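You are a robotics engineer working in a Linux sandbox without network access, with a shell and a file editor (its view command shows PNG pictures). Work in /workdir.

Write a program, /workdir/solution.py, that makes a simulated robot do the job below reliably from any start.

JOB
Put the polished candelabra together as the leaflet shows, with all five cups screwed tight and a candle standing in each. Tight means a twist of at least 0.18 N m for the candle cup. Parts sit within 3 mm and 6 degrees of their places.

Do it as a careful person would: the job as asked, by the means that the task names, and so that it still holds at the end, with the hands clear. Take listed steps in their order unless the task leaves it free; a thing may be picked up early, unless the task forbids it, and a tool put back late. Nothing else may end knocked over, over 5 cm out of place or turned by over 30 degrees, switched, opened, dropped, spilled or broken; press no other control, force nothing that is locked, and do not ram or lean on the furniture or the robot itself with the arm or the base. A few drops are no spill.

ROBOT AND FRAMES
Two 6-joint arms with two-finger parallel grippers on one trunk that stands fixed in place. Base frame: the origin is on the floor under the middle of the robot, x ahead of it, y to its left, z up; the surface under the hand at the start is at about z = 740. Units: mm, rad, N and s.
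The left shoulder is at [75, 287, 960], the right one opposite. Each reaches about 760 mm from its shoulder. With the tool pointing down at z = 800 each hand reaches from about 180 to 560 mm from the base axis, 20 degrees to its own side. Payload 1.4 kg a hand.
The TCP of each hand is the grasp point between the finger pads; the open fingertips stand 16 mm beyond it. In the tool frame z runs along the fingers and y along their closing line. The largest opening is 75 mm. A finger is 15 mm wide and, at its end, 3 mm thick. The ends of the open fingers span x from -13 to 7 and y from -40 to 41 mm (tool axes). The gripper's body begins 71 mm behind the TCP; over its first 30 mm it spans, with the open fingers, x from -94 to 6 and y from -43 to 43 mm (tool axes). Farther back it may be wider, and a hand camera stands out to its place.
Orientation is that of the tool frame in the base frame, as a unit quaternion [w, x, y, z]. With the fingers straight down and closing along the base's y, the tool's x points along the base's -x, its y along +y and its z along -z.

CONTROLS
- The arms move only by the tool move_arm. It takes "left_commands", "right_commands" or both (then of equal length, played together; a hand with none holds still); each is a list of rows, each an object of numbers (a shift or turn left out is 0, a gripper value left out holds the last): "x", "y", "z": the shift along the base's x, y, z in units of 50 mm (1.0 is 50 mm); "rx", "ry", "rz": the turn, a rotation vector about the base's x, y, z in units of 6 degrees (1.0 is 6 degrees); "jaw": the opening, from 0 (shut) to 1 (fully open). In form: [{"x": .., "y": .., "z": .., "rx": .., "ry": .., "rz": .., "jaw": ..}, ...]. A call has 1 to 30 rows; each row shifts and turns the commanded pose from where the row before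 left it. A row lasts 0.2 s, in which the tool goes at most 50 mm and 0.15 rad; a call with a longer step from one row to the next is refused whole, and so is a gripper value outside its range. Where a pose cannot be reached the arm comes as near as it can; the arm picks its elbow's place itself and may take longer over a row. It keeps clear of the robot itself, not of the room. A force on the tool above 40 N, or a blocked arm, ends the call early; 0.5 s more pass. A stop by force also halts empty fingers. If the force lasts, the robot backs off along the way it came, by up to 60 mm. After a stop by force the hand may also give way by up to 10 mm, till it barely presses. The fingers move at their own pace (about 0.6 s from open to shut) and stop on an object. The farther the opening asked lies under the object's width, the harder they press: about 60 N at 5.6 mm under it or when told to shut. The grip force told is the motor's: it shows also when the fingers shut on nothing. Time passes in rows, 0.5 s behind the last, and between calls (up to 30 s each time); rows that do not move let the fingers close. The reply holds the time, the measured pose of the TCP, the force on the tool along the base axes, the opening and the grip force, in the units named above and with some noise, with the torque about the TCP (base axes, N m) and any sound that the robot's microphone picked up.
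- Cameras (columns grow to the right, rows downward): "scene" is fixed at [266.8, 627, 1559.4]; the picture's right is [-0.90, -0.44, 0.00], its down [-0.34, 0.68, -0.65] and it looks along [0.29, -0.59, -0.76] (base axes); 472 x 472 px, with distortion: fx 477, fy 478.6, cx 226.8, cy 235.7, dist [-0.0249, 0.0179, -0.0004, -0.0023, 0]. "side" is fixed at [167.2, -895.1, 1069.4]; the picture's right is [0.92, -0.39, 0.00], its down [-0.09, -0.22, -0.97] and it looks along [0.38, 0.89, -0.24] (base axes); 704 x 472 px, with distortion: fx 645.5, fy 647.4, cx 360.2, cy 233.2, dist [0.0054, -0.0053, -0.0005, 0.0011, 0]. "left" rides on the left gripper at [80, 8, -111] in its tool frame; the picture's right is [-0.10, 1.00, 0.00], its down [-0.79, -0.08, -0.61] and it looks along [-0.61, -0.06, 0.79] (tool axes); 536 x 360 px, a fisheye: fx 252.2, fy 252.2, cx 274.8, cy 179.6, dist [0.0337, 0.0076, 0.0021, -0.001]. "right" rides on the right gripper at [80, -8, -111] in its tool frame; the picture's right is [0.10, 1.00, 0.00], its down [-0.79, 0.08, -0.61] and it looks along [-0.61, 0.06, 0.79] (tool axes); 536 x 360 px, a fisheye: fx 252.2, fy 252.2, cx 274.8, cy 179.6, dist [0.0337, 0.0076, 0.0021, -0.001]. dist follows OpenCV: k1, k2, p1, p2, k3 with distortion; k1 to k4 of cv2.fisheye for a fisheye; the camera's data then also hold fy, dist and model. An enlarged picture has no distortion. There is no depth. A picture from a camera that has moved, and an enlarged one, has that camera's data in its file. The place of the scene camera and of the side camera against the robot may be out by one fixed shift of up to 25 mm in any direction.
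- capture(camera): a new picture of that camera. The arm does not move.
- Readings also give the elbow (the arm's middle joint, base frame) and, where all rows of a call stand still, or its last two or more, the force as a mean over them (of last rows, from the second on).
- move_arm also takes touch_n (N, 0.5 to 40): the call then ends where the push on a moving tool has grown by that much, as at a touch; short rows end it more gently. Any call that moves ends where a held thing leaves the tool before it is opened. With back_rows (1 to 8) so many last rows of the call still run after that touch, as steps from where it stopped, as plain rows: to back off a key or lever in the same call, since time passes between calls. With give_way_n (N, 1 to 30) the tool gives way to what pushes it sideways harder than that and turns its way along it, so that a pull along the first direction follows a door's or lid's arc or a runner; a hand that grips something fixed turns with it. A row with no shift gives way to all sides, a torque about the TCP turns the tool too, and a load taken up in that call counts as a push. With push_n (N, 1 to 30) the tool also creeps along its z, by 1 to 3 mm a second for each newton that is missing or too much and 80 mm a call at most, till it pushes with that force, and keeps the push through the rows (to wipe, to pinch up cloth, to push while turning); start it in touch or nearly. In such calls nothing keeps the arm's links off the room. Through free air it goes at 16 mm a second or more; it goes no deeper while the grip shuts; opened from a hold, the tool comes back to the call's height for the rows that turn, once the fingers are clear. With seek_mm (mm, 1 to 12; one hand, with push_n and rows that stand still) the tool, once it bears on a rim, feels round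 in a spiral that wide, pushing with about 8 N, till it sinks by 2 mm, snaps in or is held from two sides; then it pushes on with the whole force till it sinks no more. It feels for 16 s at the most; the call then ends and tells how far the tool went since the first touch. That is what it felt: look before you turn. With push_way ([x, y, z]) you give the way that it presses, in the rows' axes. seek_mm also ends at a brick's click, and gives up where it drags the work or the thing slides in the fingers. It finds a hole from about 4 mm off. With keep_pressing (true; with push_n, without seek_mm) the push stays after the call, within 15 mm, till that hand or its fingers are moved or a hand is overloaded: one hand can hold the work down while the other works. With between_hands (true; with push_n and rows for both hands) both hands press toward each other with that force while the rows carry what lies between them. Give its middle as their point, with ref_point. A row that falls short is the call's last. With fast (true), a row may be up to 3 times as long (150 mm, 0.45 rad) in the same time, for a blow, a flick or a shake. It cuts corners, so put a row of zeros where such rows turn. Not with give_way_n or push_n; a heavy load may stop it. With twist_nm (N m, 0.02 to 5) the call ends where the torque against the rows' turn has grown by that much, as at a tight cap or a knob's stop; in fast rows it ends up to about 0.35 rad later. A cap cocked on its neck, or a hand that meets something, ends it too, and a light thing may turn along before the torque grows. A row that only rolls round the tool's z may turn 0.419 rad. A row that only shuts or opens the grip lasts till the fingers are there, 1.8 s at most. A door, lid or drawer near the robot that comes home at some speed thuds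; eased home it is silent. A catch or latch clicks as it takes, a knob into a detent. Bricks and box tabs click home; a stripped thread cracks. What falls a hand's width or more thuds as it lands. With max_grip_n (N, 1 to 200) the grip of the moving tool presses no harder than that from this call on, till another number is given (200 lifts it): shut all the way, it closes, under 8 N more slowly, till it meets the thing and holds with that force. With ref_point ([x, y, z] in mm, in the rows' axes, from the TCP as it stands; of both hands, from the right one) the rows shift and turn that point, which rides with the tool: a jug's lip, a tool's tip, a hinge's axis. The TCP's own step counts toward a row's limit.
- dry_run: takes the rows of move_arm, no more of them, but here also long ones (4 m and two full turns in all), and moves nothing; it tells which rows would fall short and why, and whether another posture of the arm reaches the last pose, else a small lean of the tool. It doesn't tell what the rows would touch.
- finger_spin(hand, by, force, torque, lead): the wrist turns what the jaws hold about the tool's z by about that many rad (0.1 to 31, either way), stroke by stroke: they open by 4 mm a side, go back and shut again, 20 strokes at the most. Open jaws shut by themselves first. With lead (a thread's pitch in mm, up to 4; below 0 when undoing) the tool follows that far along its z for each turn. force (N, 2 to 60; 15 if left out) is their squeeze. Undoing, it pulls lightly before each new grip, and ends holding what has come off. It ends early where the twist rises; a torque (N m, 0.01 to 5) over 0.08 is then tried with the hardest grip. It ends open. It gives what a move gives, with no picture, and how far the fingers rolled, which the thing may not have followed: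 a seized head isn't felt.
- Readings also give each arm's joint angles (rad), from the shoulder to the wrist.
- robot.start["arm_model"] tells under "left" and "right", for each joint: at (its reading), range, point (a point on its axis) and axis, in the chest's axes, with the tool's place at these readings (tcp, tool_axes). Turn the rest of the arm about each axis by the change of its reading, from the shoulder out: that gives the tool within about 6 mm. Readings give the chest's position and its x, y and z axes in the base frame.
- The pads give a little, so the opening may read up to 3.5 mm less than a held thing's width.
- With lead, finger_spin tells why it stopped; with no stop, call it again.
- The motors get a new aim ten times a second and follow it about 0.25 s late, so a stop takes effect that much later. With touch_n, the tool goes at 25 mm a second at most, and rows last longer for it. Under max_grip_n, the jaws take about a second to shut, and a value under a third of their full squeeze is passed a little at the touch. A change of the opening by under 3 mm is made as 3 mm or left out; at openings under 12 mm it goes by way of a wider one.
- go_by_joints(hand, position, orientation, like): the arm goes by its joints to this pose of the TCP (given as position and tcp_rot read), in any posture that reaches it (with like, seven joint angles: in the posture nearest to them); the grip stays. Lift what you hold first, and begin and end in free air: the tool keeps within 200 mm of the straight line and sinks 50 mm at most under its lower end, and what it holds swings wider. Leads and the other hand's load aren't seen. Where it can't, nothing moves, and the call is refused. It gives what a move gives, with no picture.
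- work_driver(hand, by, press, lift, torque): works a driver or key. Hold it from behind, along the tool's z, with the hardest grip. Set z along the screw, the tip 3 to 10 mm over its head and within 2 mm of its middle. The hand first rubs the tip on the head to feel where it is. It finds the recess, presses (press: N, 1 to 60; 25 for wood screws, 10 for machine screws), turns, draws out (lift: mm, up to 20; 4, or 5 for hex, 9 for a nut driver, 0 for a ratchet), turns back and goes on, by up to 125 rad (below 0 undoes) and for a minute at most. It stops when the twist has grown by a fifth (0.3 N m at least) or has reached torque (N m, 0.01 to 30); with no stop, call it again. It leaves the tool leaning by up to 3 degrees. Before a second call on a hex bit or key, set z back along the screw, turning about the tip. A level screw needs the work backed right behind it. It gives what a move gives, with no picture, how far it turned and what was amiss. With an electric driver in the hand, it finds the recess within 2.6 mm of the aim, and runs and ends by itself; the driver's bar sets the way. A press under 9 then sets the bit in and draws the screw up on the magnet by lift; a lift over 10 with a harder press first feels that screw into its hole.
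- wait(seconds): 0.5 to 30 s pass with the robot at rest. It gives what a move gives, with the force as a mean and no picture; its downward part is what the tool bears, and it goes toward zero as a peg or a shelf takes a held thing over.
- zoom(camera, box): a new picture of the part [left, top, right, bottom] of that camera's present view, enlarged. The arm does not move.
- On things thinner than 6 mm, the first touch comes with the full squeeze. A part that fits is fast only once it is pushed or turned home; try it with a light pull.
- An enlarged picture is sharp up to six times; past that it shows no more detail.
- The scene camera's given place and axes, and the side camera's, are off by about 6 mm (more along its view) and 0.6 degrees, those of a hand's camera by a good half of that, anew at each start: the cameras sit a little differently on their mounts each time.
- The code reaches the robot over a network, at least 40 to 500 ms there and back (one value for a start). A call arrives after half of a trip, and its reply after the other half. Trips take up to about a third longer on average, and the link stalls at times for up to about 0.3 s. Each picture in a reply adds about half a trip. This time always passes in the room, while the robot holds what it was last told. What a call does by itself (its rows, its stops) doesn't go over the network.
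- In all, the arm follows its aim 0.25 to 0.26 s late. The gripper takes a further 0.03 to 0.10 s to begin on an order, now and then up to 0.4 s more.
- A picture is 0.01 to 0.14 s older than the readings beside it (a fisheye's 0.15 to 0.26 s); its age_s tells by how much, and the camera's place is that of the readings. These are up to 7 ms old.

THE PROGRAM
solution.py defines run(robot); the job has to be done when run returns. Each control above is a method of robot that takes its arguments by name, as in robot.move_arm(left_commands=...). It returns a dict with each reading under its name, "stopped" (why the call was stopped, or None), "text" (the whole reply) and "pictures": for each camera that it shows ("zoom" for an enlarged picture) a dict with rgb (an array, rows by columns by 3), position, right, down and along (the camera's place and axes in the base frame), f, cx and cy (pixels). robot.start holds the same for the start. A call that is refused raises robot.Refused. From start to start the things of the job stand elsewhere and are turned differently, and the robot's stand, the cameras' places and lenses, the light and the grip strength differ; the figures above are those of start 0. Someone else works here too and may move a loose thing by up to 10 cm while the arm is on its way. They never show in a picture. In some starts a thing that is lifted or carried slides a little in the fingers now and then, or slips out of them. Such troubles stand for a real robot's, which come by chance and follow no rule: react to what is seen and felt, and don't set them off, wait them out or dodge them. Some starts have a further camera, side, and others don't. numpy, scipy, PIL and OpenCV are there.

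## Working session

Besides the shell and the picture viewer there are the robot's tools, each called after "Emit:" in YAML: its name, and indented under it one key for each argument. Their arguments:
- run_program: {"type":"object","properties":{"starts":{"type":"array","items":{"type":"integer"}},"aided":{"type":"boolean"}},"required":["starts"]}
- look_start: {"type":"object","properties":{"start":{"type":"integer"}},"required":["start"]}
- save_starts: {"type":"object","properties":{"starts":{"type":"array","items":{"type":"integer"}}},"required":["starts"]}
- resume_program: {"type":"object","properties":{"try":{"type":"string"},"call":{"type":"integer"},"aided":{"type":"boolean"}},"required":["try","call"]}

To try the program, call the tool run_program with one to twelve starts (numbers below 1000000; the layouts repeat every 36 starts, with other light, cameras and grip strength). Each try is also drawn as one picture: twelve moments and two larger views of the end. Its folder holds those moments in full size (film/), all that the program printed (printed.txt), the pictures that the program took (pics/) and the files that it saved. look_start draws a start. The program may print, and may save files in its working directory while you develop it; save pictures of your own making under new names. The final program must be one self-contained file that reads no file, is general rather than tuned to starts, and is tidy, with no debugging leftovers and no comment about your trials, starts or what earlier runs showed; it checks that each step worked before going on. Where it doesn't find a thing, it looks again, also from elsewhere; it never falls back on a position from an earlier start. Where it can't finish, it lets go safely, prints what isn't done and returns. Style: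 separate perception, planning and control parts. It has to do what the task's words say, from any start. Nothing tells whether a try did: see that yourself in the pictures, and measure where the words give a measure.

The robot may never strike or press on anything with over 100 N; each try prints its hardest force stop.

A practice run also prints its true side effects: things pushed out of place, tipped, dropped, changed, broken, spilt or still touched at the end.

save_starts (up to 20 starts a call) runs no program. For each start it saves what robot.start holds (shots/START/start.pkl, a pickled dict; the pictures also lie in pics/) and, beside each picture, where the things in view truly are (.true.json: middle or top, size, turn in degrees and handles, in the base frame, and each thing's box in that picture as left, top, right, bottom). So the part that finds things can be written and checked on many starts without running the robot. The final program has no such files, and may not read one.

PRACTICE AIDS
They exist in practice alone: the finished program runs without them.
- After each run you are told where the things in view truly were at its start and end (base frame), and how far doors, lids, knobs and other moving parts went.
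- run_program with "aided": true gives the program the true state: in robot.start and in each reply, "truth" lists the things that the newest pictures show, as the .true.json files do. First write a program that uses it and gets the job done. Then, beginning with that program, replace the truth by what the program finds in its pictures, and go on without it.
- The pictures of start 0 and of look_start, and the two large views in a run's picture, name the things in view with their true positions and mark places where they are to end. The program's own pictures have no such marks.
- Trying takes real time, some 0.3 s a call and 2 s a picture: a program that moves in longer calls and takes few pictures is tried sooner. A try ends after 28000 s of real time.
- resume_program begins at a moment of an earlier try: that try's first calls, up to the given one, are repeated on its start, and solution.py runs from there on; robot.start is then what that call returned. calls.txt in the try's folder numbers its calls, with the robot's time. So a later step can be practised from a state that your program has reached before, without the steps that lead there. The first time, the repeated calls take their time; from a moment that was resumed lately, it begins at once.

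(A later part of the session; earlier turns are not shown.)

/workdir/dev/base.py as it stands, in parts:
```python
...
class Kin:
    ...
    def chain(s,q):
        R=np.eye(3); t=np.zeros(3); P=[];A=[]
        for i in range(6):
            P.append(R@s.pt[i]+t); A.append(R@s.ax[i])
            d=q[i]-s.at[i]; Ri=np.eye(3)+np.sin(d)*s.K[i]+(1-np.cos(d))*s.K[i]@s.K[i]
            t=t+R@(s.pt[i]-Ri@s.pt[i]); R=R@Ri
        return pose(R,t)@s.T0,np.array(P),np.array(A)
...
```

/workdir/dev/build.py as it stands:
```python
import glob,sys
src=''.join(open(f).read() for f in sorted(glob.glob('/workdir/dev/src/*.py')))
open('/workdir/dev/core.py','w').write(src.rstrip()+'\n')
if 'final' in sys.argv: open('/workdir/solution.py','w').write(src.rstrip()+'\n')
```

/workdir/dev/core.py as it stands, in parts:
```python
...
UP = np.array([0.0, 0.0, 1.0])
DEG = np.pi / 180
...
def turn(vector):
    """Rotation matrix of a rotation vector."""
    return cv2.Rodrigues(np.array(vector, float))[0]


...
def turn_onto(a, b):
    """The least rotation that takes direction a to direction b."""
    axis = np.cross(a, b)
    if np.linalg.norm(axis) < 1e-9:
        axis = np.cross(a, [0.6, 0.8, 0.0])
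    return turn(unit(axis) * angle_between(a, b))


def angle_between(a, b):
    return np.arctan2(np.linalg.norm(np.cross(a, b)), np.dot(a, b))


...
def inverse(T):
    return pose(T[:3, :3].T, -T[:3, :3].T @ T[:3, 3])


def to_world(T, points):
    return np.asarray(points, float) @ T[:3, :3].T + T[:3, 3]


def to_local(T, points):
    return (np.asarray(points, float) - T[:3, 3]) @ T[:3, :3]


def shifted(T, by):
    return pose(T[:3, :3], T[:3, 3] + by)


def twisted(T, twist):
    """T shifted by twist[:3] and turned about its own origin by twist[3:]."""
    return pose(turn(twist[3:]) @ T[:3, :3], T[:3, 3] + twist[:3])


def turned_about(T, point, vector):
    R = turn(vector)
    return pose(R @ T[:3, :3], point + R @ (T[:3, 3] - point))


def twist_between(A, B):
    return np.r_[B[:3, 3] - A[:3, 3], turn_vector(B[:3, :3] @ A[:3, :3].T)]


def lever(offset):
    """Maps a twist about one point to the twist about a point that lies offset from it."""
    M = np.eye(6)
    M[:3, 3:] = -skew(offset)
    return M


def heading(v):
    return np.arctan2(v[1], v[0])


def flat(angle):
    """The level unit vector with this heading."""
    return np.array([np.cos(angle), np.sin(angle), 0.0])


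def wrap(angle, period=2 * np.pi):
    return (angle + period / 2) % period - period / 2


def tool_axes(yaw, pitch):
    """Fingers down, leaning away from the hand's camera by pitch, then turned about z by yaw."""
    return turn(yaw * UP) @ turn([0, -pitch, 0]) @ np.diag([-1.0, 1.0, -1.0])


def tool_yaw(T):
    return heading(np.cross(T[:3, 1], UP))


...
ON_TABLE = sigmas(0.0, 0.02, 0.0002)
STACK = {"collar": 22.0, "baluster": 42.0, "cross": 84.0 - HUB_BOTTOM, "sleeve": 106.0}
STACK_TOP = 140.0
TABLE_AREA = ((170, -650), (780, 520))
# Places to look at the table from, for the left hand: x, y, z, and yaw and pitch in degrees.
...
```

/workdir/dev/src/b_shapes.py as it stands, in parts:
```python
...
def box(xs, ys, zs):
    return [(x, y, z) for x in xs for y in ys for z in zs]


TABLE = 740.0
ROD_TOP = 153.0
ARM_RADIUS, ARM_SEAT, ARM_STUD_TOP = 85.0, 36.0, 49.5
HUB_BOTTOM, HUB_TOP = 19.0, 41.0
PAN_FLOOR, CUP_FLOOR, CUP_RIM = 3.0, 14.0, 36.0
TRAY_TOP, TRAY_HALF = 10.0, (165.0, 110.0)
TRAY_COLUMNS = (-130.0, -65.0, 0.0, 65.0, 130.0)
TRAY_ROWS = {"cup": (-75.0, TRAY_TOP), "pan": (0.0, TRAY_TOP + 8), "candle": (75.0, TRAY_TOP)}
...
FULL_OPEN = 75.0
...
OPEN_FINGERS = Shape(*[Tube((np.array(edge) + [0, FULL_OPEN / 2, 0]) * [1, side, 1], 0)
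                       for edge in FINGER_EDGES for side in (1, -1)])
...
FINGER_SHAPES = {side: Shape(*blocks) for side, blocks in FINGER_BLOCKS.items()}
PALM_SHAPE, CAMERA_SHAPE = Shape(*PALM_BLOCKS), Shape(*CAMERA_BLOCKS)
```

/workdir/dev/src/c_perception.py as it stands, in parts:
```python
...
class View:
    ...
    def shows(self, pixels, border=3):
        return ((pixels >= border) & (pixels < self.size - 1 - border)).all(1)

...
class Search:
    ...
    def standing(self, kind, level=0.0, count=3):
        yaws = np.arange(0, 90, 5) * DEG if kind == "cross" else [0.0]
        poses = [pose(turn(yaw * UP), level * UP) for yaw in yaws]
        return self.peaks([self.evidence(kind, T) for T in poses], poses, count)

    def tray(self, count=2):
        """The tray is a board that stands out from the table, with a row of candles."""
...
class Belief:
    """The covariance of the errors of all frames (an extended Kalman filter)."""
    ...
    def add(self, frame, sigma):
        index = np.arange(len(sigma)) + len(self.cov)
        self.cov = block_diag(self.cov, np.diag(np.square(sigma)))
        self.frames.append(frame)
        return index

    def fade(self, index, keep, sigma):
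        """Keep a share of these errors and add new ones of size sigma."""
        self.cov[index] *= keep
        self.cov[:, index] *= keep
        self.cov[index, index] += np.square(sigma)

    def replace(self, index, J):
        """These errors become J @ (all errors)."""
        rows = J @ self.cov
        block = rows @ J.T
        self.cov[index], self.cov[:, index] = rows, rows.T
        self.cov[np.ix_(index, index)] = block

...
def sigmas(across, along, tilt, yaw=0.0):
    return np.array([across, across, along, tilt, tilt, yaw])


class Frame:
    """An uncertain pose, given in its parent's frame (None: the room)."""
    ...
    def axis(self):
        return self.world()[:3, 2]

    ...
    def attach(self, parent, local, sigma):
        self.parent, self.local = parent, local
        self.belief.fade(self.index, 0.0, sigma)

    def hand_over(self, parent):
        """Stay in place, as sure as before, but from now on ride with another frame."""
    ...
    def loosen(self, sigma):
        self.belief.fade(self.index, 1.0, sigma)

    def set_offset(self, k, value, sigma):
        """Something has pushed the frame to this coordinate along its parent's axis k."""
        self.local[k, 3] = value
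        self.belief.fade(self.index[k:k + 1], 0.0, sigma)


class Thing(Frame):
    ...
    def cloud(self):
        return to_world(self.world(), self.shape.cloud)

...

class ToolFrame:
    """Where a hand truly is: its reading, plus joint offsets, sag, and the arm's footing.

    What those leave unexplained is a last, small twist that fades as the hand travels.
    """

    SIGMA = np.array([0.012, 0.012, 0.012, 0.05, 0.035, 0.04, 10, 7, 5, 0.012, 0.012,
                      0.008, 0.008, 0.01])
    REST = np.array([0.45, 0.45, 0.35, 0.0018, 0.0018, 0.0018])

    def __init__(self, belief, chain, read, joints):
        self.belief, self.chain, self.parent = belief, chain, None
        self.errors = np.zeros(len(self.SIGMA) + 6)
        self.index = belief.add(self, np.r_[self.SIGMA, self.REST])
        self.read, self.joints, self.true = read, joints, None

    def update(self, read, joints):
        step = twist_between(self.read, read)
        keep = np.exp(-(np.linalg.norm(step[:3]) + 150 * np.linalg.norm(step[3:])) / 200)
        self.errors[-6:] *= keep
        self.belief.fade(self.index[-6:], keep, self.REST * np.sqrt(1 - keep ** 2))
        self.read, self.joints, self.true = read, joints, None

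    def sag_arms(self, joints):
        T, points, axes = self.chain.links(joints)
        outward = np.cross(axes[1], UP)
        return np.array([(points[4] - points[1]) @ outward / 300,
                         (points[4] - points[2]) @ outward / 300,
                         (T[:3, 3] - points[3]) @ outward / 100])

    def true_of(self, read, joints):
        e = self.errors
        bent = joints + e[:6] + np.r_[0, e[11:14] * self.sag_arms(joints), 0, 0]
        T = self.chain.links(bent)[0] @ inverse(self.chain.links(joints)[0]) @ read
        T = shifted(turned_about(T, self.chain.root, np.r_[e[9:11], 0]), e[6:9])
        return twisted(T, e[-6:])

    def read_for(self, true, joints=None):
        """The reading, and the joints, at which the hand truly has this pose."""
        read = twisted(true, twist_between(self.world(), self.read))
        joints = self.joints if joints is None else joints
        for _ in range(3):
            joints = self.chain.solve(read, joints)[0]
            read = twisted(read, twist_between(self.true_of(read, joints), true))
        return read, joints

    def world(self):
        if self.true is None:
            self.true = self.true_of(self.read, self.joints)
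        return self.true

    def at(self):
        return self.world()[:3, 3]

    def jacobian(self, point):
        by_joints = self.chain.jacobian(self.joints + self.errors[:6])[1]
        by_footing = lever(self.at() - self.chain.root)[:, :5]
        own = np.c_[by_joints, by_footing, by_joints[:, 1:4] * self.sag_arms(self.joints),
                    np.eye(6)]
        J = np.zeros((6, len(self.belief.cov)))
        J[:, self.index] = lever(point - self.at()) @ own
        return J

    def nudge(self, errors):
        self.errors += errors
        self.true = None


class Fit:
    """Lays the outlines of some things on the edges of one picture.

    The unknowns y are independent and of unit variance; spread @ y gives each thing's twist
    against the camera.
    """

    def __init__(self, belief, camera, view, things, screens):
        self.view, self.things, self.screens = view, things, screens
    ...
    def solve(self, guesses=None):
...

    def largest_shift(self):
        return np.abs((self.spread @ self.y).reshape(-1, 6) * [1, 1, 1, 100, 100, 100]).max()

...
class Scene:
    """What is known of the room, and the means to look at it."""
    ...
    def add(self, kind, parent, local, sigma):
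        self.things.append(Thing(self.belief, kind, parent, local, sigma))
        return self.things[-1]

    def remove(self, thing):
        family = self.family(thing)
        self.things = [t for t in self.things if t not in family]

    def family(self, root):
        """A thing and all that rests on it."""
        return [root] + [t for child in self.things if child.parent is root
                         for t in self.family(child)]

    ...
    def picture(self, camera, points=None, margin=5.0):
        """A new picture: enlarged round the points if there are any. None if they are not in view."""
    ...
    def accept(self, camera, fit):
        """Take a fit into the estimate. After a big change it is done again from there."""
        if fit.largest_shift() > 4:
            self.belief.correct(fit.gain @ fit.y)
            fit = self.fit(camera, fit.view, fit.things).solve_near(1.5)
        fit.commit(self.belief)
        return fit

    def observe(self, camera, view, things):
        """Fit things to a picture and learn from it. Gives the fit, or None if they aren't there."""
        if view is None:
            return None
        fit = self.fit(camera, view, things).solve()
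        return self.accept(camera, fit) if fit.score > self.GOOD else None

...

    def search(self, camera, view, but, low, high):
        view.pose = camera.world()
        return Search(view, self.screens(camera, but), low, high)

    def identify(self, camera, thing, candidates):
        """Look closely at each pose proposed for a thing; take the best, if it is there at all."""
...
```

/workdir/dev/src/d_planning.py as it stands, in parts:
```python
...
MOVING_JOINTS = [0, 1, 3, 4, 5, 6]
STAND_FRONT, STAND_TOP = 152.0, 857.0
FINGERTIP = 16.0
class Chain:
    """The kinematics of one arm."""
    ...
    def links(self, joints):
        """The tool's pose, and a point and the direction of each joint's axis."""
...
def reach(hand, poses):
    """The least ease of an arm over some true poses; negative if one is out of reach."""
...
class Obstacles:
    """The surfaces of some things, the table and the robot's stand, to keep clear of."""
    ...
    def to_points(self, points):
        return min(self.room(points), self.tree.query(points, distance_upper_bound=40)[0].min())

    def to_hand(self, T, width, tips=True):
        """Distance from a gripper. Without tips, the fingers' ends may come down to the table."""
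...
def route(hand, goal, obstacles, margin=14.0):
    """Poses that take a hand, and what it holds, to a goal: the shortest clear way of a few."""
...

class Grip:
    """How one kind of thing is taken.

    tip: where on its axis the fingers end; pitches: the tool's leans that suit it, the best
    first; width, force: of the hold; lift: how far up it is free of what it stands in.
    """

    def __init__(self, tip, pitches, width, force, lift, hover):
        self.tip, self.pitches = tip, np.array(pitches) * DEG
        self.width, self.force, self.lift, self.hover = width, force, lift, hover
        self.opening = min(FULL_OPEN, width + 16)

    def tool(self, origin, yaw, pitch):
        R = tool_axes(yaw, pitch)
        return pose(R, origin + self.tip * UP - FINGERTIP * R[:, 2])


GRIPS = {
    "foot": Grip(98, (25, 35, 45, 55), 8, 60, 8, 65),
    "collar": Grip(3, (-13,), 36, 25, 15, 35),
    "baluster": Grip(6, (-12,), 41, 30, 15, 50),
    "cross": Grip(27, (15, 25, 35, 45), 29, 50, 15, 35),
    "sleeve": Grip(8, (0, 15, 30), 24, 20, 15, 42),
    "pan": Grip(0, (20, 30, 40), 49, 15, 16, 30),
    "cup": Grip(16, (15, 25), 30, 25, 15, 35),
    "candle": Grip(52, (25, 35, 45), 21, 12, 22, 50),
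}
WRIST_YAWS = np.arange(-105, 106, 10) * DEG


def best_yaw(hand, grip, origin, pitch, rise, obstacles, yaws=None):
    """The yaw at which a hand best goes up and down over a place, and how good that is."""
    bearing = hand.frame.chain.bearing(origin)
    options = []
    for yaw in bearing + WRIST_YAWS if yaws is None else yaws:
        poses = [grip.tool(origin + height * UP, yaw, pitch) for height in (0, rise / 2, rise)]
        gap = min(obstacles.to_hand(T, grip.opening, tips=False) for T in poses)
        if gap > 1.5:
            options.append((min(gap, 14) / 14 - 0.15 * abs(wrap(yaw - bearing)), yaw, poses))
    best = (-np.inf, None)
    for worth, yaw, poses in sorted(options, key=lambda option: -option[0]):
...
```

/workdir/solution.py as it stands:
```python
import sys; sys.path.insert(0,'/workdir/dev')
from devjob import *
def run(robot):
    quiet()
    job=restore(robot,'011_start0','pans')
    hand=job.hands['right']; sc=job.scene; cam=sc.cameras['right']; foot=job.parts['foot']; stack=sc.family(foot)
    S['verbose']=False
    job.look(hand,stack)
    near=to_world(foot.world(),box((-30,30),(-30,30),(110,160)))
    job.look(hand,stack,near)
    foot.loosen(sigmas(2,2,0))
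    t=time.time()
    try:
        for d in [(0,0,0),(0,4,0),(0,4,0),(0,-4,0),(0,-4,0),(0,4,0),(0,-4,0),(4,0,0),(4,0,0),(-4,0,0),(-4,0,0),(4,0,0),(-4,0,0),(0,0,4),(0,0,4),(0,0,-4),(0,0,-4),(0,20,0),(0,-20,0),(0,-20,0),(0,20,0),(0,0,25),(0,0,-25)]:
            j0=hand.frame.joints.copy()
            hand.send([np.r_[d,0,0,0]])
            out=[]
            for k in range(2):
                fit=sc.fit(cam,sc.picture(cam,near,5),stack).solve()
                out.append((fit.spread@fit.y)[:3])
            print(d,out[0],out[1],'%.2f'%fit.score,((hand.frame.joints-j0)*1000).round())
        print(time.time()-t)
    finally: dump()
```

```bash
cd /workdir
cp -r dev/src /tmp/src_ctx2 && python3 - <<'E'
import re
p='/workdir/dev/src/c_perception.py'; s=open(p).read()
a=s.index('class ToolFrame:'); b=s.index('class Fit:')
s=s[:a]+'''class ToolFrame:
    """Where a hand truly is: its reading, plus what the motors do not see.

    The errors are six joint offsets, five of the arm's footing, three of sag, the first joint's
    play, and a last small twist for the rest, which fades as the hand travels.
    """

    SIGMA = np.array([0.012, 0.012, 0.012, 0.05, 0.035, 0.04, 10, 7, 5, 0.012, 0.012,
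                      0.008, 0.008, 0.01, 0.001])
    REST = np.array([0.55, 0.55, 0.4, 0.002, 0.002, 0.002])
    PLAY = 0.002

    def __init__(self, belief, chain, read, joints):
        self.belief, self.chain, self.parent = belief, chain, None
        self.errors = np.zeros(len(self.SIGMA) + 6)
        self.index = belief.add(self, np.r_[self.SIGMA, self.REST])
        self.read, self.joints, self.true = read, joints, None
        self.flank = 0.0

    def update(self, read, joints):
        step = twist_between(self.read, read)
        way = np.linalg.norm(step[:3]) + 150 * np.linalg.norm(step[3:])
        keep = np.exp(-(way + 25 * (way > 0.5)) / 200)
        self.errors[-6:] *= keep
        self.belief.fade(self.index[-6:], keep, self.REST * np.sqrt(1 - keep ** 2))
        self.flank = self.flank_at(joints)
        self.read, self.joints, self.true = read, joints, None

    def flank_at(self, joints):
        """Where in its play, from -1 to 1, the first joint lies after a move to these joints."""
        return np.clip(self.flank - (joints[0] - self.joints[0]) / self.PLAY, -1, 1)

    def sag_arms(self, joints):
        T, points, axes = self.chain.links(joints)
        outward = np.cross(axes[1], UP)
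        return np.array([(points[4] - points[1]) @ outward / 300,
                         (points[4] - points[2]) @ outward / 300,
                         (T[:3, 3] - points[3]) @ outward / 100])

    def true_of(self, read, joints):
        e = self.errors
        bent = joints + e[:6] + np.r_[(self.PLAY + e[14]) * self.flank_at(joints),
                                      e[11:14] * self.sag_arms(joints), 0, 0]
        T = self.chain.links(bent)[0] @ inverse(self.chain.links(joints)[0]) @ read
        T = shifted(turned_about(T, self.chain.root, np.r_[e[9:11], 0]), e[6:9])
        return twisted(T, e[-6:])

    def read_for(self, true, joints):
        """The reading, and the joints, at which the hand truly has this pose."""
        read = twisted(true, twist_between(self.world(), self.read))
        for _ in range(3):
            joints = self.chain.solve(read, joints)[0]
            read = twisted(read, twist_between(self.true_of(read, joints), true))
        return read, joints

    def world(self):
        if self.true is None:
            self.true = self.true_of(self.read, self.joints)
        return self.true

    def at(self):
        return self.world()[:3, 3]

    def jacobian(self, point):
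        by_joints = self.chain.jacobian(self.joints + self.errors[:6])[1]
        by_footing = lever(self.at() - self.chain.root)[:, :5]
        own = np.c_[by_joints, by_footing, by_joints[:, 1:4] * self.sag_arms(self.joints),
                    by_joints[:, 0] * self.flank, np.eye(6)]
        J = np.zeros((6, len(self.belief.cov)))
        J[:, self.index] = lever(point - self.at()) @ own
        return J

    def nudge(self, errors):
        self.errors += errors
        self.true = None


'''+s[b:]
a=s.index('    def observe(self, camera, view, things):'); b=s.index('    def search(self, camera, view, but, low, high):')
s=s[:a]+'''    def observe(self, camera, view, things, slack=None):
        """Fit things to a picture and learn from it. Gives the fit, or None if they aren't there.

        slack tells for some frames how far they may have slipped unseen. That they did is
        believed only if it makes the picture fit clearly better.
        """
        if view is None:
            return None
        fit, cov = self.fit(camera, view, things).solve(), self.belief.cov
        if slack:
            self.belief.cov = cov.copy()
            for frame, sigma in slack.items():
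                frame.loosen(sigma)
            slipped = self.fit(camera, view, things).solve()
            if slipped.score > max(fit.score + 0.04, self.SURE):
                fit = slipped
            else:
                self.belief.cov = cov
        return self.accept(camera, fit) if fit.score > self.GOOD else None

    def doubt(self, a, b, point):
        """Covariance of the twist of one frame against another, about a point."""
        J = a.jacobian(point) - b.jacobian(point)
        return J @ self.belief.cov @ J.T

    def look(self, camera, things, points=None, slack=None):
        """Zoom in on things, or on some points of them, and fit them."""
        if points is None:
            points = np.vstack([thing.cloud() for thing in things])
        margin = 3 + 5 * bool(slack) + 2.5 * max(np.sqrt(np.linalg.eigvalsh(
            self.doubt(thing, camera, points.mean(0))[:3, :3])[-1]) for thing in things[:3])
        return self.observe(camera, self.picture(camera, points, margin), things, slack)

'''+s[b:]
s=s.replace('''    def largest_shift(self):''','''    def shows(self, thing):
        """Whether enough of this thing's outline is in view and lies on edges."""
        k = self.things.index(thing)
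        return self.counts[k] >= 12 and self.scores[k] > 0.42

    def largest_shift(self):''')
open(p,'w').write(s)

p='/workdir/dev/src/d_planning.py'; s=open(p).read()
a=s.index('class Grip:')
s=s[:a]+'''class Grip:
    """How one kind of thing is taken.

    tip: where on its axis the fingers end; pitches: the tool's leans that suit it, the best
    first; width, force: of the hold; lift: how far up it is free of what it stands in;
    hover: how far up the fingers are clear of it.
    """

    def __init__(self, tip, pitches, width, force, lift, hover):
        self.tip, self.pitches = tip, np.array(pitches) * DEG
        self.width, self.force, self.lift, self.hover = width, force, lift, hover
        self.opening = min(FULL_OPEN, max(width + 16, 36))

    def tool(self, origin, yaw, pitch):
        R = tool_axes(yaw, pitch)
        return pose(R, origin + self.tip * UP - FINGERTIP * R[:, 2])


GRIPS = {
    "foot": Grip(98, (25, 35, 45, 55), 7.5, 60, 8, 65),
    "collar": Grip(3, (-13, 0, 15), 35.5, 25, 15, 35),
    "baluster": Grip(6, (-12, 0, 15), 40.5, 30, 15, 50),
    "cross": Grip(27, (15, 25, 35, 45), 29, 50, 15, 35),
    "sleeve": Grip(8, (0, 15, 30), 22.5, 20, 15, 42),
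    "pan": Grip(0, (20, 30, 40), 48, 15, 16, 30),
    "cup": Grip(16, (15, 25), 27, 25, 15, 35),
    "candle": Grip(52, (25, 35, 45), 21, 14, 22, 50),
}
WRIST_YAWS = np.arange(-105, 106, 10) * DEG
QUARTERS = np.arange(4) * np.pi / 2


class Seat:
    """Where a thing belongs on its bearer. It meets its pin or hole entry mm above that, and
    goes down without turning to rest mm above it. Its x axis is to have the heading yaw, if any.
    """

    def __init__(self, kind, bearer, place, entry, rest=0.0, yaw=None):
        self.kind, self.bearer, self.place = kind, bearer, np.array(place, float)
        self.entry, self.rest, self.yaw = entry, rest, yaw
        self.thing = None

    def point(self, height=0.0):
        return to_world(self.bearer.world(), self.place + height * UP)

    def offset(self, thing):
        return to_local(self.bearer.world(), thing.at()) - self.place

    def tool_yaws(self):
        return None if self.yaw is None else self.yaw + np.pi / 4 + QUARTERS


def best_yaw(hand, grip, origin, pitch, rise, obstacles, yaws=None):
    """How well at best a hand goes up and down over a place, and with which yaw."""
    bearing = hand.frame.chain.bearing(origin)
    options = []
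    for yaw in bearing + WRIST_YAWS if yaws is None else yaws:
        poses = [grip.tool(origin + height * UP, yaw, pitch) for height in (0, rise / 2, rise)]
        gap = min(obstacles.to_hand(T, grip.opening, tips=False) for T in poses)
        if gap > 1.5:
            options.append((min(gap, 14) / 14 - 0.15 * abs(wrap(yaw - bearing)), yaw, poses))
    best = (-np.inf, None)
    for worth, yaw, poses in sorted(options, key=lambda option: -option[0]):
        if worth > best[0]:
            ease = reach(hand, poses[::-2])
            worth -= 4 * max(0, 0.2 - ease)
            if ease > 0.03 and worth > best[0]:
                best = (worth, yaw)
    return best


def plan_put(hand, seat, pitch, things):
    """How well, and with which yaw, a hand lowers a thing onto a seat."""
    obstacles = Obstacles([t for t in things if not (t is seat.bearer and seat.kind in STACK)])
    return best_yaw(hand, GRIPS[seat.kind], seat.point(), pitch, seat.entry + 18, obstacles,
                    seat.tool_yaws())


def plan_take(hands, thing, seat, things):
    """The hand, pitch and yaw with which a thing is best taken for a seat, or None."""
    grip, others = GRIPS[thing.kind], [t for t in things if t is not thing]
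    obstacles = Obstacles(others)
    yaws = heading(thing.world()[:3, 0]) + np.pi / 4 + QUARTERS if thing.kind == "cross" else None
    best, plan = -np.inf, None
    nearest = sorted(hands, key=lambda hand: np.linalg.norm(thing.at() - hand.frame.chain.root))
    for far, hand in enumerate(nearest):
        for rank, pitch in enumerate(grip.pitches):
            cost = 0.15 * rank + 0.3 * far
            if best > 0.9 - cost:
                break
            take, yaw = best_yaw(hand, grip, thing.at(), pitch, grip.hover, obstacles, yaws)
            if take - cost > best:
                worth = min(take, plan_put(hand, seat, pitch, others)[0]) - cost
                if worth > best:
                    best, plan = worth, (hand, pitch, yaw)
    return plan


def plan_strokes(hand, seat, obstacles):
    """The pitch, and the widest span of yaws, with which a hand can turn a cup on its seat."""
    grip, best = GRIPS["cup"], (0.0, 0.0, 0.0)
    yaws = hand.frame.chain.bearing(seat.point()) + np.arange(-120, 121, 6) * DEG
    for pitch in grip.pitches:
        first = None
        for yaw in yaws:
            T = grip.tool(seat.point(), yaw, pitch)
            if obstacles.to_hand(T, grip.opening) < 4 or reach(hand, [T]) < 0.08:
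                first = None
            elif first is None:
                first = yaw
            elif yaw - first > best[2] - best[1]:
                best = (pitch, first, yaw)
        if best[2] - best[1] > np.pi:
            break
    return best


def work_spot(things, roots):
    """A free place on the table that both hands reach with their fingers down."""
    grid = np.mgrid[250:360:5.0, -120:160:5.0].reshape(2, -1).T
    berth = {"collar": 90, "baluster": 100, "sleeve": 130, "cross": 200, "cup": 150, "pan": 150,
             "candle": 150}
    margins = [np.linalg.norm(grid - t.at()[:2], axis=1) - berth[t.kind]
               for t in things if t.kind in berth]
    margins += [412 - np.linalg.norm(grid - root[:2], axis=1) for root in roots]
    margins.append(2 * (grid[:, 0] - 255))
    return np.r_[grid[np.min(margins, axis=0).argmax()], TABLE]


def cross_yaw(spot, root):
    """The heading for the cross that keeps its pans off the robot's stand and within reach."""
    def margin(yaw):
        ends = spot + ARM_RADIUS * np.array([flat(yaw + quarter) for quarter in QUARTERS])
        return min(ends[:, 0].min() - STAND_FRONT - 35,
                   (500 - np.linalg.norm((ends - root)[:, :2], axis=1).max()) / 2)

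    return max(np.arange(0, 90, 3) * DEG, key=margin)


'''
open(p,'w').write(s)

p='/workdir/dev/src/b_shapes.py'; s=open(p).read()
s=s.replace('''TRAY_TOP, TRAY_HALF''','''STACK = {"collar": 22.0, "baluster": 42.0, "cross": 84.0 - HUB_BOTTOM, "sleeve": 106.0}
STACK_TOP = 140.0
TRAY_TOP, TRAY_HALF''',1)
open(p,'w').write(s)
E
cat > dev/src/e_control.py <<'E'
# ======================================================================================
# Control: the link to the robot and the hands' moves
# ======================================================================================

STILL = np.zeros(6)


class Trouble(Exception):
    """A step did not work."""


class Link:
    """Passes calls to the robot and hands each new reading to the hands."""

    def __init__(self, robot):
        self.robot, self.start, self.reading = robot, robot.start, robot.start
        self.hands = []

    def call(self, name, **arguments):
        try:
            reply = getattr(self.robot, name)(**arguments)
        except self.robot.Refused as refusal:
            raise Trouble(f"{name} was refused: {refusal}") from refusal
        if "left_position" in reply:
            self.reading = reply
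            for hand in self.hands:
                hand.frame.update(*hand.readings())
        return reply


class Hand:
    """One arm and its gripper. All poses given to it are true poses, not readings."""

    def __init__(self, link, belief, side):
        self.link, self.side = link, side
        self.frame = ToolFrame(belief, Chain(link.start, side), *self.readings())
        self.fingers = Thing(belief, "fingers", self.frame, pose(),
                             [0.5, 0.15, 0.8, 0.004, 0.004, 0.002], OPEN_FINGERS)
        self.held, self.pitch = None, 0.0
        link.hands.append(self)

    def value(self, name):
        return self.link.reading[f"{self.side}_{name}"]

    def readings(self):
        w, x, y, z = self.value("tcp_rot")
        return (pose(Rotation.from_quat([x, y, z, w]).as_matrix(), self.value("position")),
                np.array(self.value("joint angles"))[MOVING_JOINTS])

    def pose(self):
        return self.frame.world()

    def yaw(self):
        """The tool's yaw, counted the way round that the wrist has turned."""
        bearing = self.frame.chain.bearing(self.frame.at())
        return bearing + wrap(tool_yaw(self.pose()) - bearing)

    def shapes(self, with_camera=True):
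        T, half = self.pose(), self.value("width") / 2
        shapes = [(FINGER_SHAPES[side], shifted(T, side * half * T[:3, 1])) for side in (1, -1)]
        return shapes + [(PALM_SHAPE, T)] + [(CAMERA_SHAPE, T)] * with_camera

    def play(self, rows, **options):
        return self.link.call("move_arm", **{f"{self.side}_commands": rows}, **options)["stopped"]

    def send(self, twists, jaw=None, **options):
        """Set the jaws, play one twist a row, and come to rest. Gives the reason of a stop."""
        rows = [dict(zip(("x", "y", "z", "rx", "ry", "rz"),
                         map(float, np.r_[t[:3] / 50, t[3:] / (6 * DEG)])))
                for t in [*twists, STILL, STILL]]
        rest = rows[-2:]
        if jaw is not None:
            rows.insert(0, {"jaw": float(np.clip(jaw / FULL_OPEN, 0, 1))})
        for k in range(0, len(rows), 30):
            stop = self.play(rows[k:k + 30], **options)
            if stop:
                self.play(rest)
                return stop
        return None

    def move(self, *goals, step=35.0, jaw=None, **options):
        """Go through poses on straight lines, by at most step mm a row."""
        twists, here, joints = [], self.frame.read, self.frame.joints
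        for goal in goals:
            read, joints = self.frame.read_for(goal, joints)
            twist = twist_between(here, read)
            count = int(max(np.linalg.norm(twist[:3]) / step, np.linalg.norm(twist[3:]) / 0.148)) + 1
            twists += [twist / count] * count
            here = read
        if len(twists) > 1:
            twists = [twists[0] * 0.35, twists[0] * 0.65, *twists[1:-1],
                      twists[-1] * 0.65, twists[-1] * 0.35]
        return self.send(twists, jaw, **options)

    def miss(self, goal):
        """How far the hand is from a pose, in mm; its height counts half."""
        miss = twist_between(self.pose(), goal)
        return max(np.linalg.norm(miss[:2]), abs(miss[2]) / 2, 40 * np.linalg.norm(miss[3:]))

    def settle(self, goal, within, tries=4):
        """Correct what the joints' friction leaves."""
        for _ in range(tries):
            if self.miss(goal) > within:
                self.move(goal)

    def lower(self, goal, step, force):
        """Go down to a pose, or till something bears. Friction can pass for that, so try twice."""
        for _ in range(2):
            if not self.move(goal, step=step, touch_n=force) or self.frame.at()[2] < goal[2, 3] + 3:
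                break

    def arc(self, point, axis, angle):
        """Poses that turn the tool about an axis through a point."""
        count = int(abs(angle) / 0.135) + 1
        return [turned_about(self.pose(), point, axis * angle * (k + 1) / count)
                for k in range(count)]

    def open(self, width=FULL_OPEN):
        self.send([], jaw=width)

    def shut(self, force):
        self.send([], jaw=0, max_grip_n=force)

    def holds(self, kind):
        return abs(self.value("width") - GRIPS[kind].width) < 4.5

    def carrying(self, point, axis, yaw):
        """The tool's pose, with this yaw, that has the held thing at a point and along an axis."""
        T = self.held.world()
        R = turn_onto(T[:3, 2], axis)
        R = turn(wrap(yaw - tool_yaw(pose(R) @ self.pose())) * axis) @ R
        return pose(R @ T[:3, :3], point) @ inverse(T) @ self.pose()


E
cat > dev/src/f_job.py <<'E'
# ======================================================================================
# The job
# ======================================================================================

TABLE_AREA = ((170, -650), (780, 520))
# Places to look at the table from, for the left hand: x, y, z, and yaw and pitch in degrees.
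VIEWPOINTS = [(310, 250, 950, 0, 25), (320, 170, 950, -50, 15), (330, 330, 935, 25, 10)]
PARKING = (250, 420, 950, 0, 0)
ON_TABLE = sigmas(0.0, 0.02, 0.0002)
SLIDE_IN_FINGERS = np.array([4, 0.2, 4, 0.02, 0.12, 0.03])
TIGHT_ENOUGH, TIGHT_AIM = 0.24, 0.30


class Job:
    def __init__(self, robot):
        self.link, self.belief = Link(robot), Belief()
        self.hands = {side: Hand(self.link, self.belief, side) for side in ("left", "right")}
        self.scene = Scene(self.link, self.belief, self.hands)
        self.parts, self.lost = {}, []
        self.busy = None

    # ---- getting about

    def obstacles(self, *but):
        return Obstacles([t for t in self.scene.things if t not in but])

    def station(self, hand, x, y, z, yaw, pitch):
        side = 1 if hand.side == "left" else -1
        return pose(tool_axes(side * yaw * DEG, pitch * DEG), (x, side * y, z))

    def travel(self, hand, goal, jaw=None):
        """Take a hand to a pose on a clear way, with the other hand out of the way."""
        if self.busy not in (None, hand):
            self.park()
        self.busy = hand
        way = route(hand, goal, self.obstacles(hand.held))
        if way is None:
            raise Trouble("there is no clear way")
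        stop = hand.move(*way, jaw=jaw)
        self.check_hold(hand)
        if stop:
            raise Trouble(f"a move was {stop}")

    def park(self):
        if self.busy:
            self.travel(self.busy, self.station(self.busy, *PARKING))
        self.busy = None

    def back_off(self):
        """After trouble: let go of what is not carried, and rise till the hand is clear."""
        hand = self.busy
        if hand is None:
            return
        if not hand.held:
            hand.open(min(FULL_OPEN, max(hand.value("width") + 10, 40)))
        obstacles, top = self.obstacles(hand.held), hand.pose()
        for rise in np.arange(0, 180, 10)[:, None] * UP:
            if reach(hand, [shifted(hand.pose(), rise)]) < 0.02:
                break
            top = shifted(hand.pose(), rise)
            if (obstacles.to_hand(top, hand.value("width")) > 15
                    and (not hand.held or obstacles.to_points(hand.held.cloud() + rise) > 12)):
                break
        hand.move(top, step=8)

    def attempt(self, step, *arguments):
        """Do a step; after trouble, back off and try it again."""
        for left in range(6, -1, -1):
            try:
                return step(*arguments)
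            except Trouble:
                self.back_off()
                if not left:
                    raise

    # ---- looking

    def look(self, hand, things, points=None, slack=None):
        return self.scene.look(self.scene.cameras[hand.side], things, points, slack)

    def viewpoints(self, hand):
        """Move a hand to one place after another to look at the table from."""
        for viewpoint in VIEWPOINTS:
            self.travel(hand, self.station(hand, *viewpoint))
            yield self.scene.cameras[hand.side]

    def survey(self):
        """Find all things. Seeing them from several places also tells how each arm is off."""
        wanted = {"right": ["tray"], "left": ["foot", "cross", "baluster", "collar", "sleeve"]}
        for side, kinds in wanted.items():
            hand = self.hands[side]
            self.look(hand, [hand.fingers])
            for camera in self.viewpoints(hand):
                self.discover(camera, kinds)
        self.park()
        kinds = wanted["right"] + wanted["left"]
        for camera in self.scene.fixed:
            self.discover(camera, kinds)
        missing = [kind for kind in kinds if kind not in self.parts]
        if missing:
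            raise Trouble(f"cannot find the {', '.join(missing)}")

    def discover(self, camera, kinds):
        """Fit the known things to a new picture, and search it for the kinds still missing."""
        scene, view = self.scene, self.scene.picture(camera)
        if scene.things:
            scene.observe(camera, view, list(scene.things))
        for kind in kinds:
            if kind in self.parts:
                scene.look(camera, scene.family(self.parts[kind]))
                continue
            search = scene.search(camera, view, [], *TABLE_AREA)
            thing = scene.add(kind, None, pose(), ON_TABLE)
            if kind == "tray":
                for row, (y, z) in TRAY_ROWS.items():
                    for x in TRAY_COLUMNS:
                        scene.add(row, thing, pose(at=(x, y, z)), sigmas(0.4, 0.05, 0.004))
            candidates = search.tray() if kind == "tray" else search.standing(kind)
            if scene.identify(camera, thing, candidates):
                self.parts[kind] = thing
            else:
                scene.remove(thing)

    def find_again(self, thing):
        """Search for a thing that is not where it was: nearby first, then from other places."""
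        scene, centre = self.scene, thing.at()[:2]
        hand = self.busy or self.hands["left" if centre[1] > 0 else "right"]

        def cameras():
            for camera in [scene.cameras[hand.side]] + scene.fixed:
                yield camera, (centre - 150, centre + 150)
            for camera in self.viewpoints(hand):
                yield camera, TABLE_AREA
            self.park()
            for camera in scene.fixed:
                yield camera, TABLE_AREA

        for camera, area in cameras():
            search = scene.search(camera, scene.picture(camera), scene.family(thing), *area)
            if scene.identify(camera, thing, search.standing(thing.kind)):
                self.lost.remove(thing)
                return
        raise Trouble(f"cannot find the {thing.kind}")

    def lose(self, thing, why):
        self.lost.append(thing)
        raise Trouble(f"the {thing.kind} {why}")

    def see(self, hand, thing, slack):
        fit = self.look(hand, [thing], slack={thing: slack})
        return fit is not None and fit.score > 0.45

    def stack(self):
        return self.scene.family(self.parts["foot"])

    def stack_slack(self):
        return {thing: sigmas(3, 0, 0) if thing.kind == "foot" else sigmas(0, 0, 0.01, 0.12)
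                for thing in self.stack() if thing.kind in ("foot", "cross")}

    # ---- taking and setting down

    def check_hold(self, hand):
        thing = hand.held
        if thing and not hand.holds(thing.kind):
            hand.held = None
            thing.attach(None, pose(at=np.r_[thing.at()[:2], TABLE]), sigmas(30, 0.02, 0.0002))
            self.lose(thing, "has slipped out of the fingers")

    def close_on(self, hand, thing, force):
        hand.shut(force)
        if not hand.holds(thing.kind):
            raise Trouble(f"the fingers have missed the {thing.kind}")
        thing.hand_over(hand.fingers)
        thing.set_offset(1, 0.0, 0.15)
        hand.held = thing

    def take(self, thing, seat):
        """Pick a thing up in a way that suits its seat. Gives the hand that holds it."""
        if self.busy and self.busy.held is thing:
            return self.busy
        plan = plan_take(self.hands.values(), thing, seat, self.scene.things)
        if plan is None:
            raise Trouble(f"no hand can get at the {thing.kind}")
        (hand, hand.pitch, yaw), grip = plan, GRIPS[thing.kind]

        def over(height):
            return grip.tool(thing.at() + height * UP, yaw, hand.pitch)

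        self.travel(hand, over(grip.hover), jaw=grip.opening)
        thing.loosen(sigmas(0.5, 0, 0))
        if not self.see(hand, thing, sigmas(5, 0, 0, 0.1 * (thing.kind == "cross"))):
            self.lose(thing, "is not where it was")
        hand.settle(over(grip.hover), within=2.5)
        hand.lower(over(2), step=5, force=20)
        if not self.see(hand, thing, sigmas(3, 0, 0)):
            self.lose(thing, "is not where it was")
        if hand.miss(over(2)) > 4:
            raise Trouble(f"the hand does not get down to the {thing.kind}")
        hand.settle(over(0), within=0.8)
        self.close_on(hand, thing, grip.force)
        thing.loosen([0.4, 0.1, 0.3, 0.008, 0.015, 0.01])
        top = shifted(hand.pose(), grip.lift * UP)
        hand.move(top, step=10)
        self.check_hold(hand)
        hand.settle(top, within=2.5, tries=2)
        self.look_at_held(hand)
        return hand

    def look_at_held(self, hand):
        self.check_hold(hand)
        hand.held.loosen(SLIDE_IN_FINGERS / 20)
        if not self.see(hand, hand.held, SLIDE_IN_FINGERS):
            self.see(hand, hand.held, 3 * SLIDE_IN_FINGERS)

    def align(self, hand, seat):
        """Bring the held thing right over its seat. Gives the tool's pose for any height."""
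        thing, stack = hand.held, self.stack()
        yaw = plan_put(hand, seat, hand.pitch, [t for t in self.scene.things if t is not thing])[1]
        if yaw is None:
            raise Trouble(f"the hand cannot get at the place of the {thing.kind}")

        def over(height):
            return hand.carrying(seat.point(height), seat.bearer.axis(), yaw)

        self.travel(hand, over(seat.entry + 18))
        self.look_at_held(hand)
        if not self.look(hand, stack, slack=self.stack_slack()):
            self.lose(stack[0], "is not where it was")
        hand.move(over(seat.entry + 4), step=10)
        mouth = seat.point(seat.entry + HUB_BOTTOM * (thing.kind == "cross"))
        near = mouth + box((-25, 25), (-25, 25), (-25, 25))
        for camera in self.scene.fixed:
            self.scene.look(camera, [thing] + stack, near)
        for _ in range(5):
            self.check_hold(hand)
            self.look(hand, [thing] + stack, near, {thing: SLIDE_IN_FINGERS})
            if np.linalg.norm(seat.offset(thing)[:2]) < 0.6 and hand.miss(over(seat.entry + 3)) < 1.2:
                break
            hand.settle(over(seat.entry + 3), within=0.4, tries=3)
        return over

    def insert(self, seat):
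        """Take the thing for a seat and lower it onto that. Gives the hand, which still holds it."""
        hand = self.take(self.thing_for(seat), seat)
        thing, over = hand.held, self.align(hand, seat)

        def sink(height, step):
            here = seat.offset(thing)[2]
            hand.lower(shifted(hand.pose(), (height - here) * seat.bearer.axis()), step, force=12)
            self.check_hold(hand)
            if seat.offset(thing)[2] > max(height, seat.rest) + 3:
                raise Trouble(f"the {thing.kind} does not go down")

        if seat.entry > 30:
            sink(seat.entry - 20, 2.5)
            hand.lower(over(5), step=5, force=15)
        sink(seat.rest - 2, 2.5)
        return hand

    def thing_for(self, seat):
        """The thing that goes on a seat; anything lost is searched for first."""
        while self.lost:
            self.find_again(self.lost[0])
        if seat.thing is None:
            stack = self.stack()
            loose = [t for t in self.scene.things if t.kind == seat.kind and t not in stack]
            seat.thing = min(loose, key=lambda t: np.linalg.norm(t.at() - stack[0].at()))
        return seat.thing

    def leave_on(self, hand, seat, height=0.0):
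        """From now on the held thing counts as resting on its seat."""
        thing, hand.held = hand.held, None
        yaw = heading(to_local(pose(seat.bearer.world()[:3, :3]), thing.world()[:3, 0]))
        thing.attach(seat.bearer, pose(turn(yaw * UP), seat.place + height * UP),
                     sigmas(0.3, 0.4, 0.006, 0.03 * (thing.kind == "cross")))
        for frame, sigma in self.stack_slack().items():
            frame.loosen(sigma / 10)

    def withdraw(self, hand, seat):
        """Open, rise clear of the thing on a seat, and see that it sits there."""
        thing, grip = seat.thing, GRIPS[seat.kind]
        rise = seat.entry + 18 if seat.kind in STACK else grip.hover - 8
        hand.move(shifted(hand.pose(), rise * UP), step=20, jaw=grip.opening)
        self.confirm(seat, [self.scene.cameras[hand.side]] + self.scene.fixed)

    def confirm(self, seat, cameras):
        thing, stack = seat.thing, self.stack()
        slack = {**self.stack_slack(), thing: sigmas(1.5, 4, 0.06)}
        for camera in cameras:
            fit = self.scene.look(camera, stack, thing.centre() + 1.6 * (thing.cloud() - thing.centre()), slack)
            if (fit and fit.shows(thing) and np.linalg.norm(seat.offset(thing)) < 2.5
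                    and angle_between(thing.axis(), UP) < 5 * DEG):
                return
        raise Trouble(f"the {thing.kind} does not sit in its place")

    # ---- the leaflet's steps

    def place_foot(self):
        """Stand the foot where both hands can work over it."""
        while self.lost:
            self.find_again(self.lost[0])
        foot, grip = self.parts["foot"], GRIPS["foot"]
        spot = work_spot(self.scene.things, [hand.frame.chain.root for hand in self.hands.values()])
        seat = Seat("foot", Frame(self.belief, None, pose(at=spot), STILL), (0, 0, 0), grip.hover - 18)
        hand = self.take(foot, seat)
        yaw = plan_put(hand, seat, hand.pitch, [t for t in self.scene.things if t is not foot])[1]
        self.travel(hand, hand.carrying(spot + 15 * UP, UP, yaw))
        self.look_at_held(hand)
        hand.settle(hand.carrying(spot + 5 * UP, UP, yaw), within=1.5)
        hand.move(shifted(hand.pose(), -12 * UP), step=2)
        hand.held = None
        foot.attach(None, pose(at=np.r_[foot.at()[:2], TABLE]), sigmas(3, 0.02, 0.0002))
        hand.move(shifted(hand.pose(), grip.hover * UP), step=20, jaw=FULL_OPEN)
        if not self.see(hand, foot, sigmas(8, 0, 0)):
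            self.lose(foot, "is not where it was put")

    def mount(self, seat):
        hand = self.insert(seat)
        self.leave_on(hand, seat)
        self.withdraw(hand, seat)

    def screw_on(self, seat):
        """Set a cup on its stud and turn it, stroke by stroke, till it is tight."""
        hand, grip = self.insert(seat), GRIPS["cup"]
        cup = hand.held
        pitch, low, high = plan_strokes(hand, seat, self.obstacles(cup))
        idle = [0.07]
        for _ in range(int(45 / max(high - low, 1))):
            angle = min(0.0, low - hand.yaw())
            if not hand.move(*hand.arc(cup.at(), seat.bearer.axis(), angle), twist_nm=0.12):
                idle.append(hand.value("torque")[2])
            elif self.tighten(hand, seat, low, np.median(idle)):
                self.leave_on(hand, seat)
                return self.withdraw(hand, seat)
            self.leave_on(hand, seat, np.clip(seat.offset(cup)[2], 0, seat.rest + 1))
            hand.move(*hand.arc(cup.at(), seat.bearer.axis(), high - hand.yaw()), jaw=grip.opening)
            self.look(hand, self.stack(), cup.cloud(), self.stack_slack())
            hand.settle(grip.tool(cup.at(), high, pitch), within=1.0)
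            self.close_on(hand, cup, grip.force)
        raise Trouble("a cup does not get tight")

    def tighten(self, hand, seat, low, idle):
        """Turn on in small steps, pressing so that the foot stays put, and read the twist.

        idle is what the wrist reads when the cup turns freely. Tells if the cup is tight.
        """
        hand.shut(45)
        twists = [0.0]
        while hand.yaw() > low and len(twists) < 14:
            goal = turned_about(hand.pose(), hand.held.at(), -0.07 * seat.bearer.axis())
            hand.move(shifted(goal, -0.5 * UP))
            twists.append(hand.value("torque")[2] - idle)
            if min(twists[-2:]) > TIGHT_AIM:
                return True
            if len(twists) > 6 and max(twists[-3:]) < 0.08:
                return False
        return len(twists) > 10 and np.median(twists[-4:]) > TIGHT_ENOUGH

    def studs(self, kind, above, entry, rest=0.0):
        """Seats on the five studs: the middle one, then those of the arms, the farthest first."""
        foot, cross = self.parts["foot"], self.parts["cross"]
        arms = [Seat(kind, cross, ARM_RADIUS * flat(quarter) + (ARM_SEAT + above) * UP, entry, rest)
                for quarter in QUARTERS]
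        root = self.hands["right"].frame.chain.root
        arms.sort(key=lambda seat: -np.linalg.norm(seat.point() - root))
        return [Seat(kind, foot, (STACK_TOP + above) * UP, entry, rest)] + arms

    def steps(self):
        """The steps in the leaflet's order: a name, a method and its arguments."""
        yield "finding the parts", self.survey
        yield "standing the foot", self.place_foot
        foot = self.parts["foot"]
        for kind, height in STACK.items():
            seat = Seat(kind, foot, height * UP, ROD_TOP - height)
            if kind == "cross":
                seat.entry -= HUB_BOTTOM
                seat.yaw = cross_yaw(foot.at(), self.hands["right"].frame.chain.root)
            yield f"the {kind}", self.mount, seat
        stud = ARM_STUD_TOP - ARM_SEAT
        for k, seat in enumerate(self.studs("pan", 0, stud)):
            yield f"pan {k + 1} of 5", self.mount, seat
        # The middle cup comes first because it clamps the cross.
        cups = self.studs("cup", PAN_FLOOR, stud - PAN_FLOOR, rest=3.5)
        for k, seat in enumerate(cups):
            yield f"cup {k + 1} of 5", self.screw_on, seat
        candles = [Seat("candle", seat.thing, CUP_FLOOR * UP, CUP_RIM - CUP_FLOOR)
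                   for seat in cups[1:] + cups[:1]]
        for k, seat in enumerate(candles):
            yield f"candle {k + 1} of 5", self.mount, seat
        yield "moving the hands clear", self.park


def run(robot):
    job = Job(robot)
    for name, *step in job.steps():
        try:
            job.attempt(*step)
        except Trouble as trouble:
            print(f"Not done: {name} and all that follows, because {trouble}.")
            return
    print("The candelabra is put together.")
E
python3 dev/build.py && python3 -c "import sys; sys.path.insert(0,'dev'); import core"
```

```text
(no output)
```

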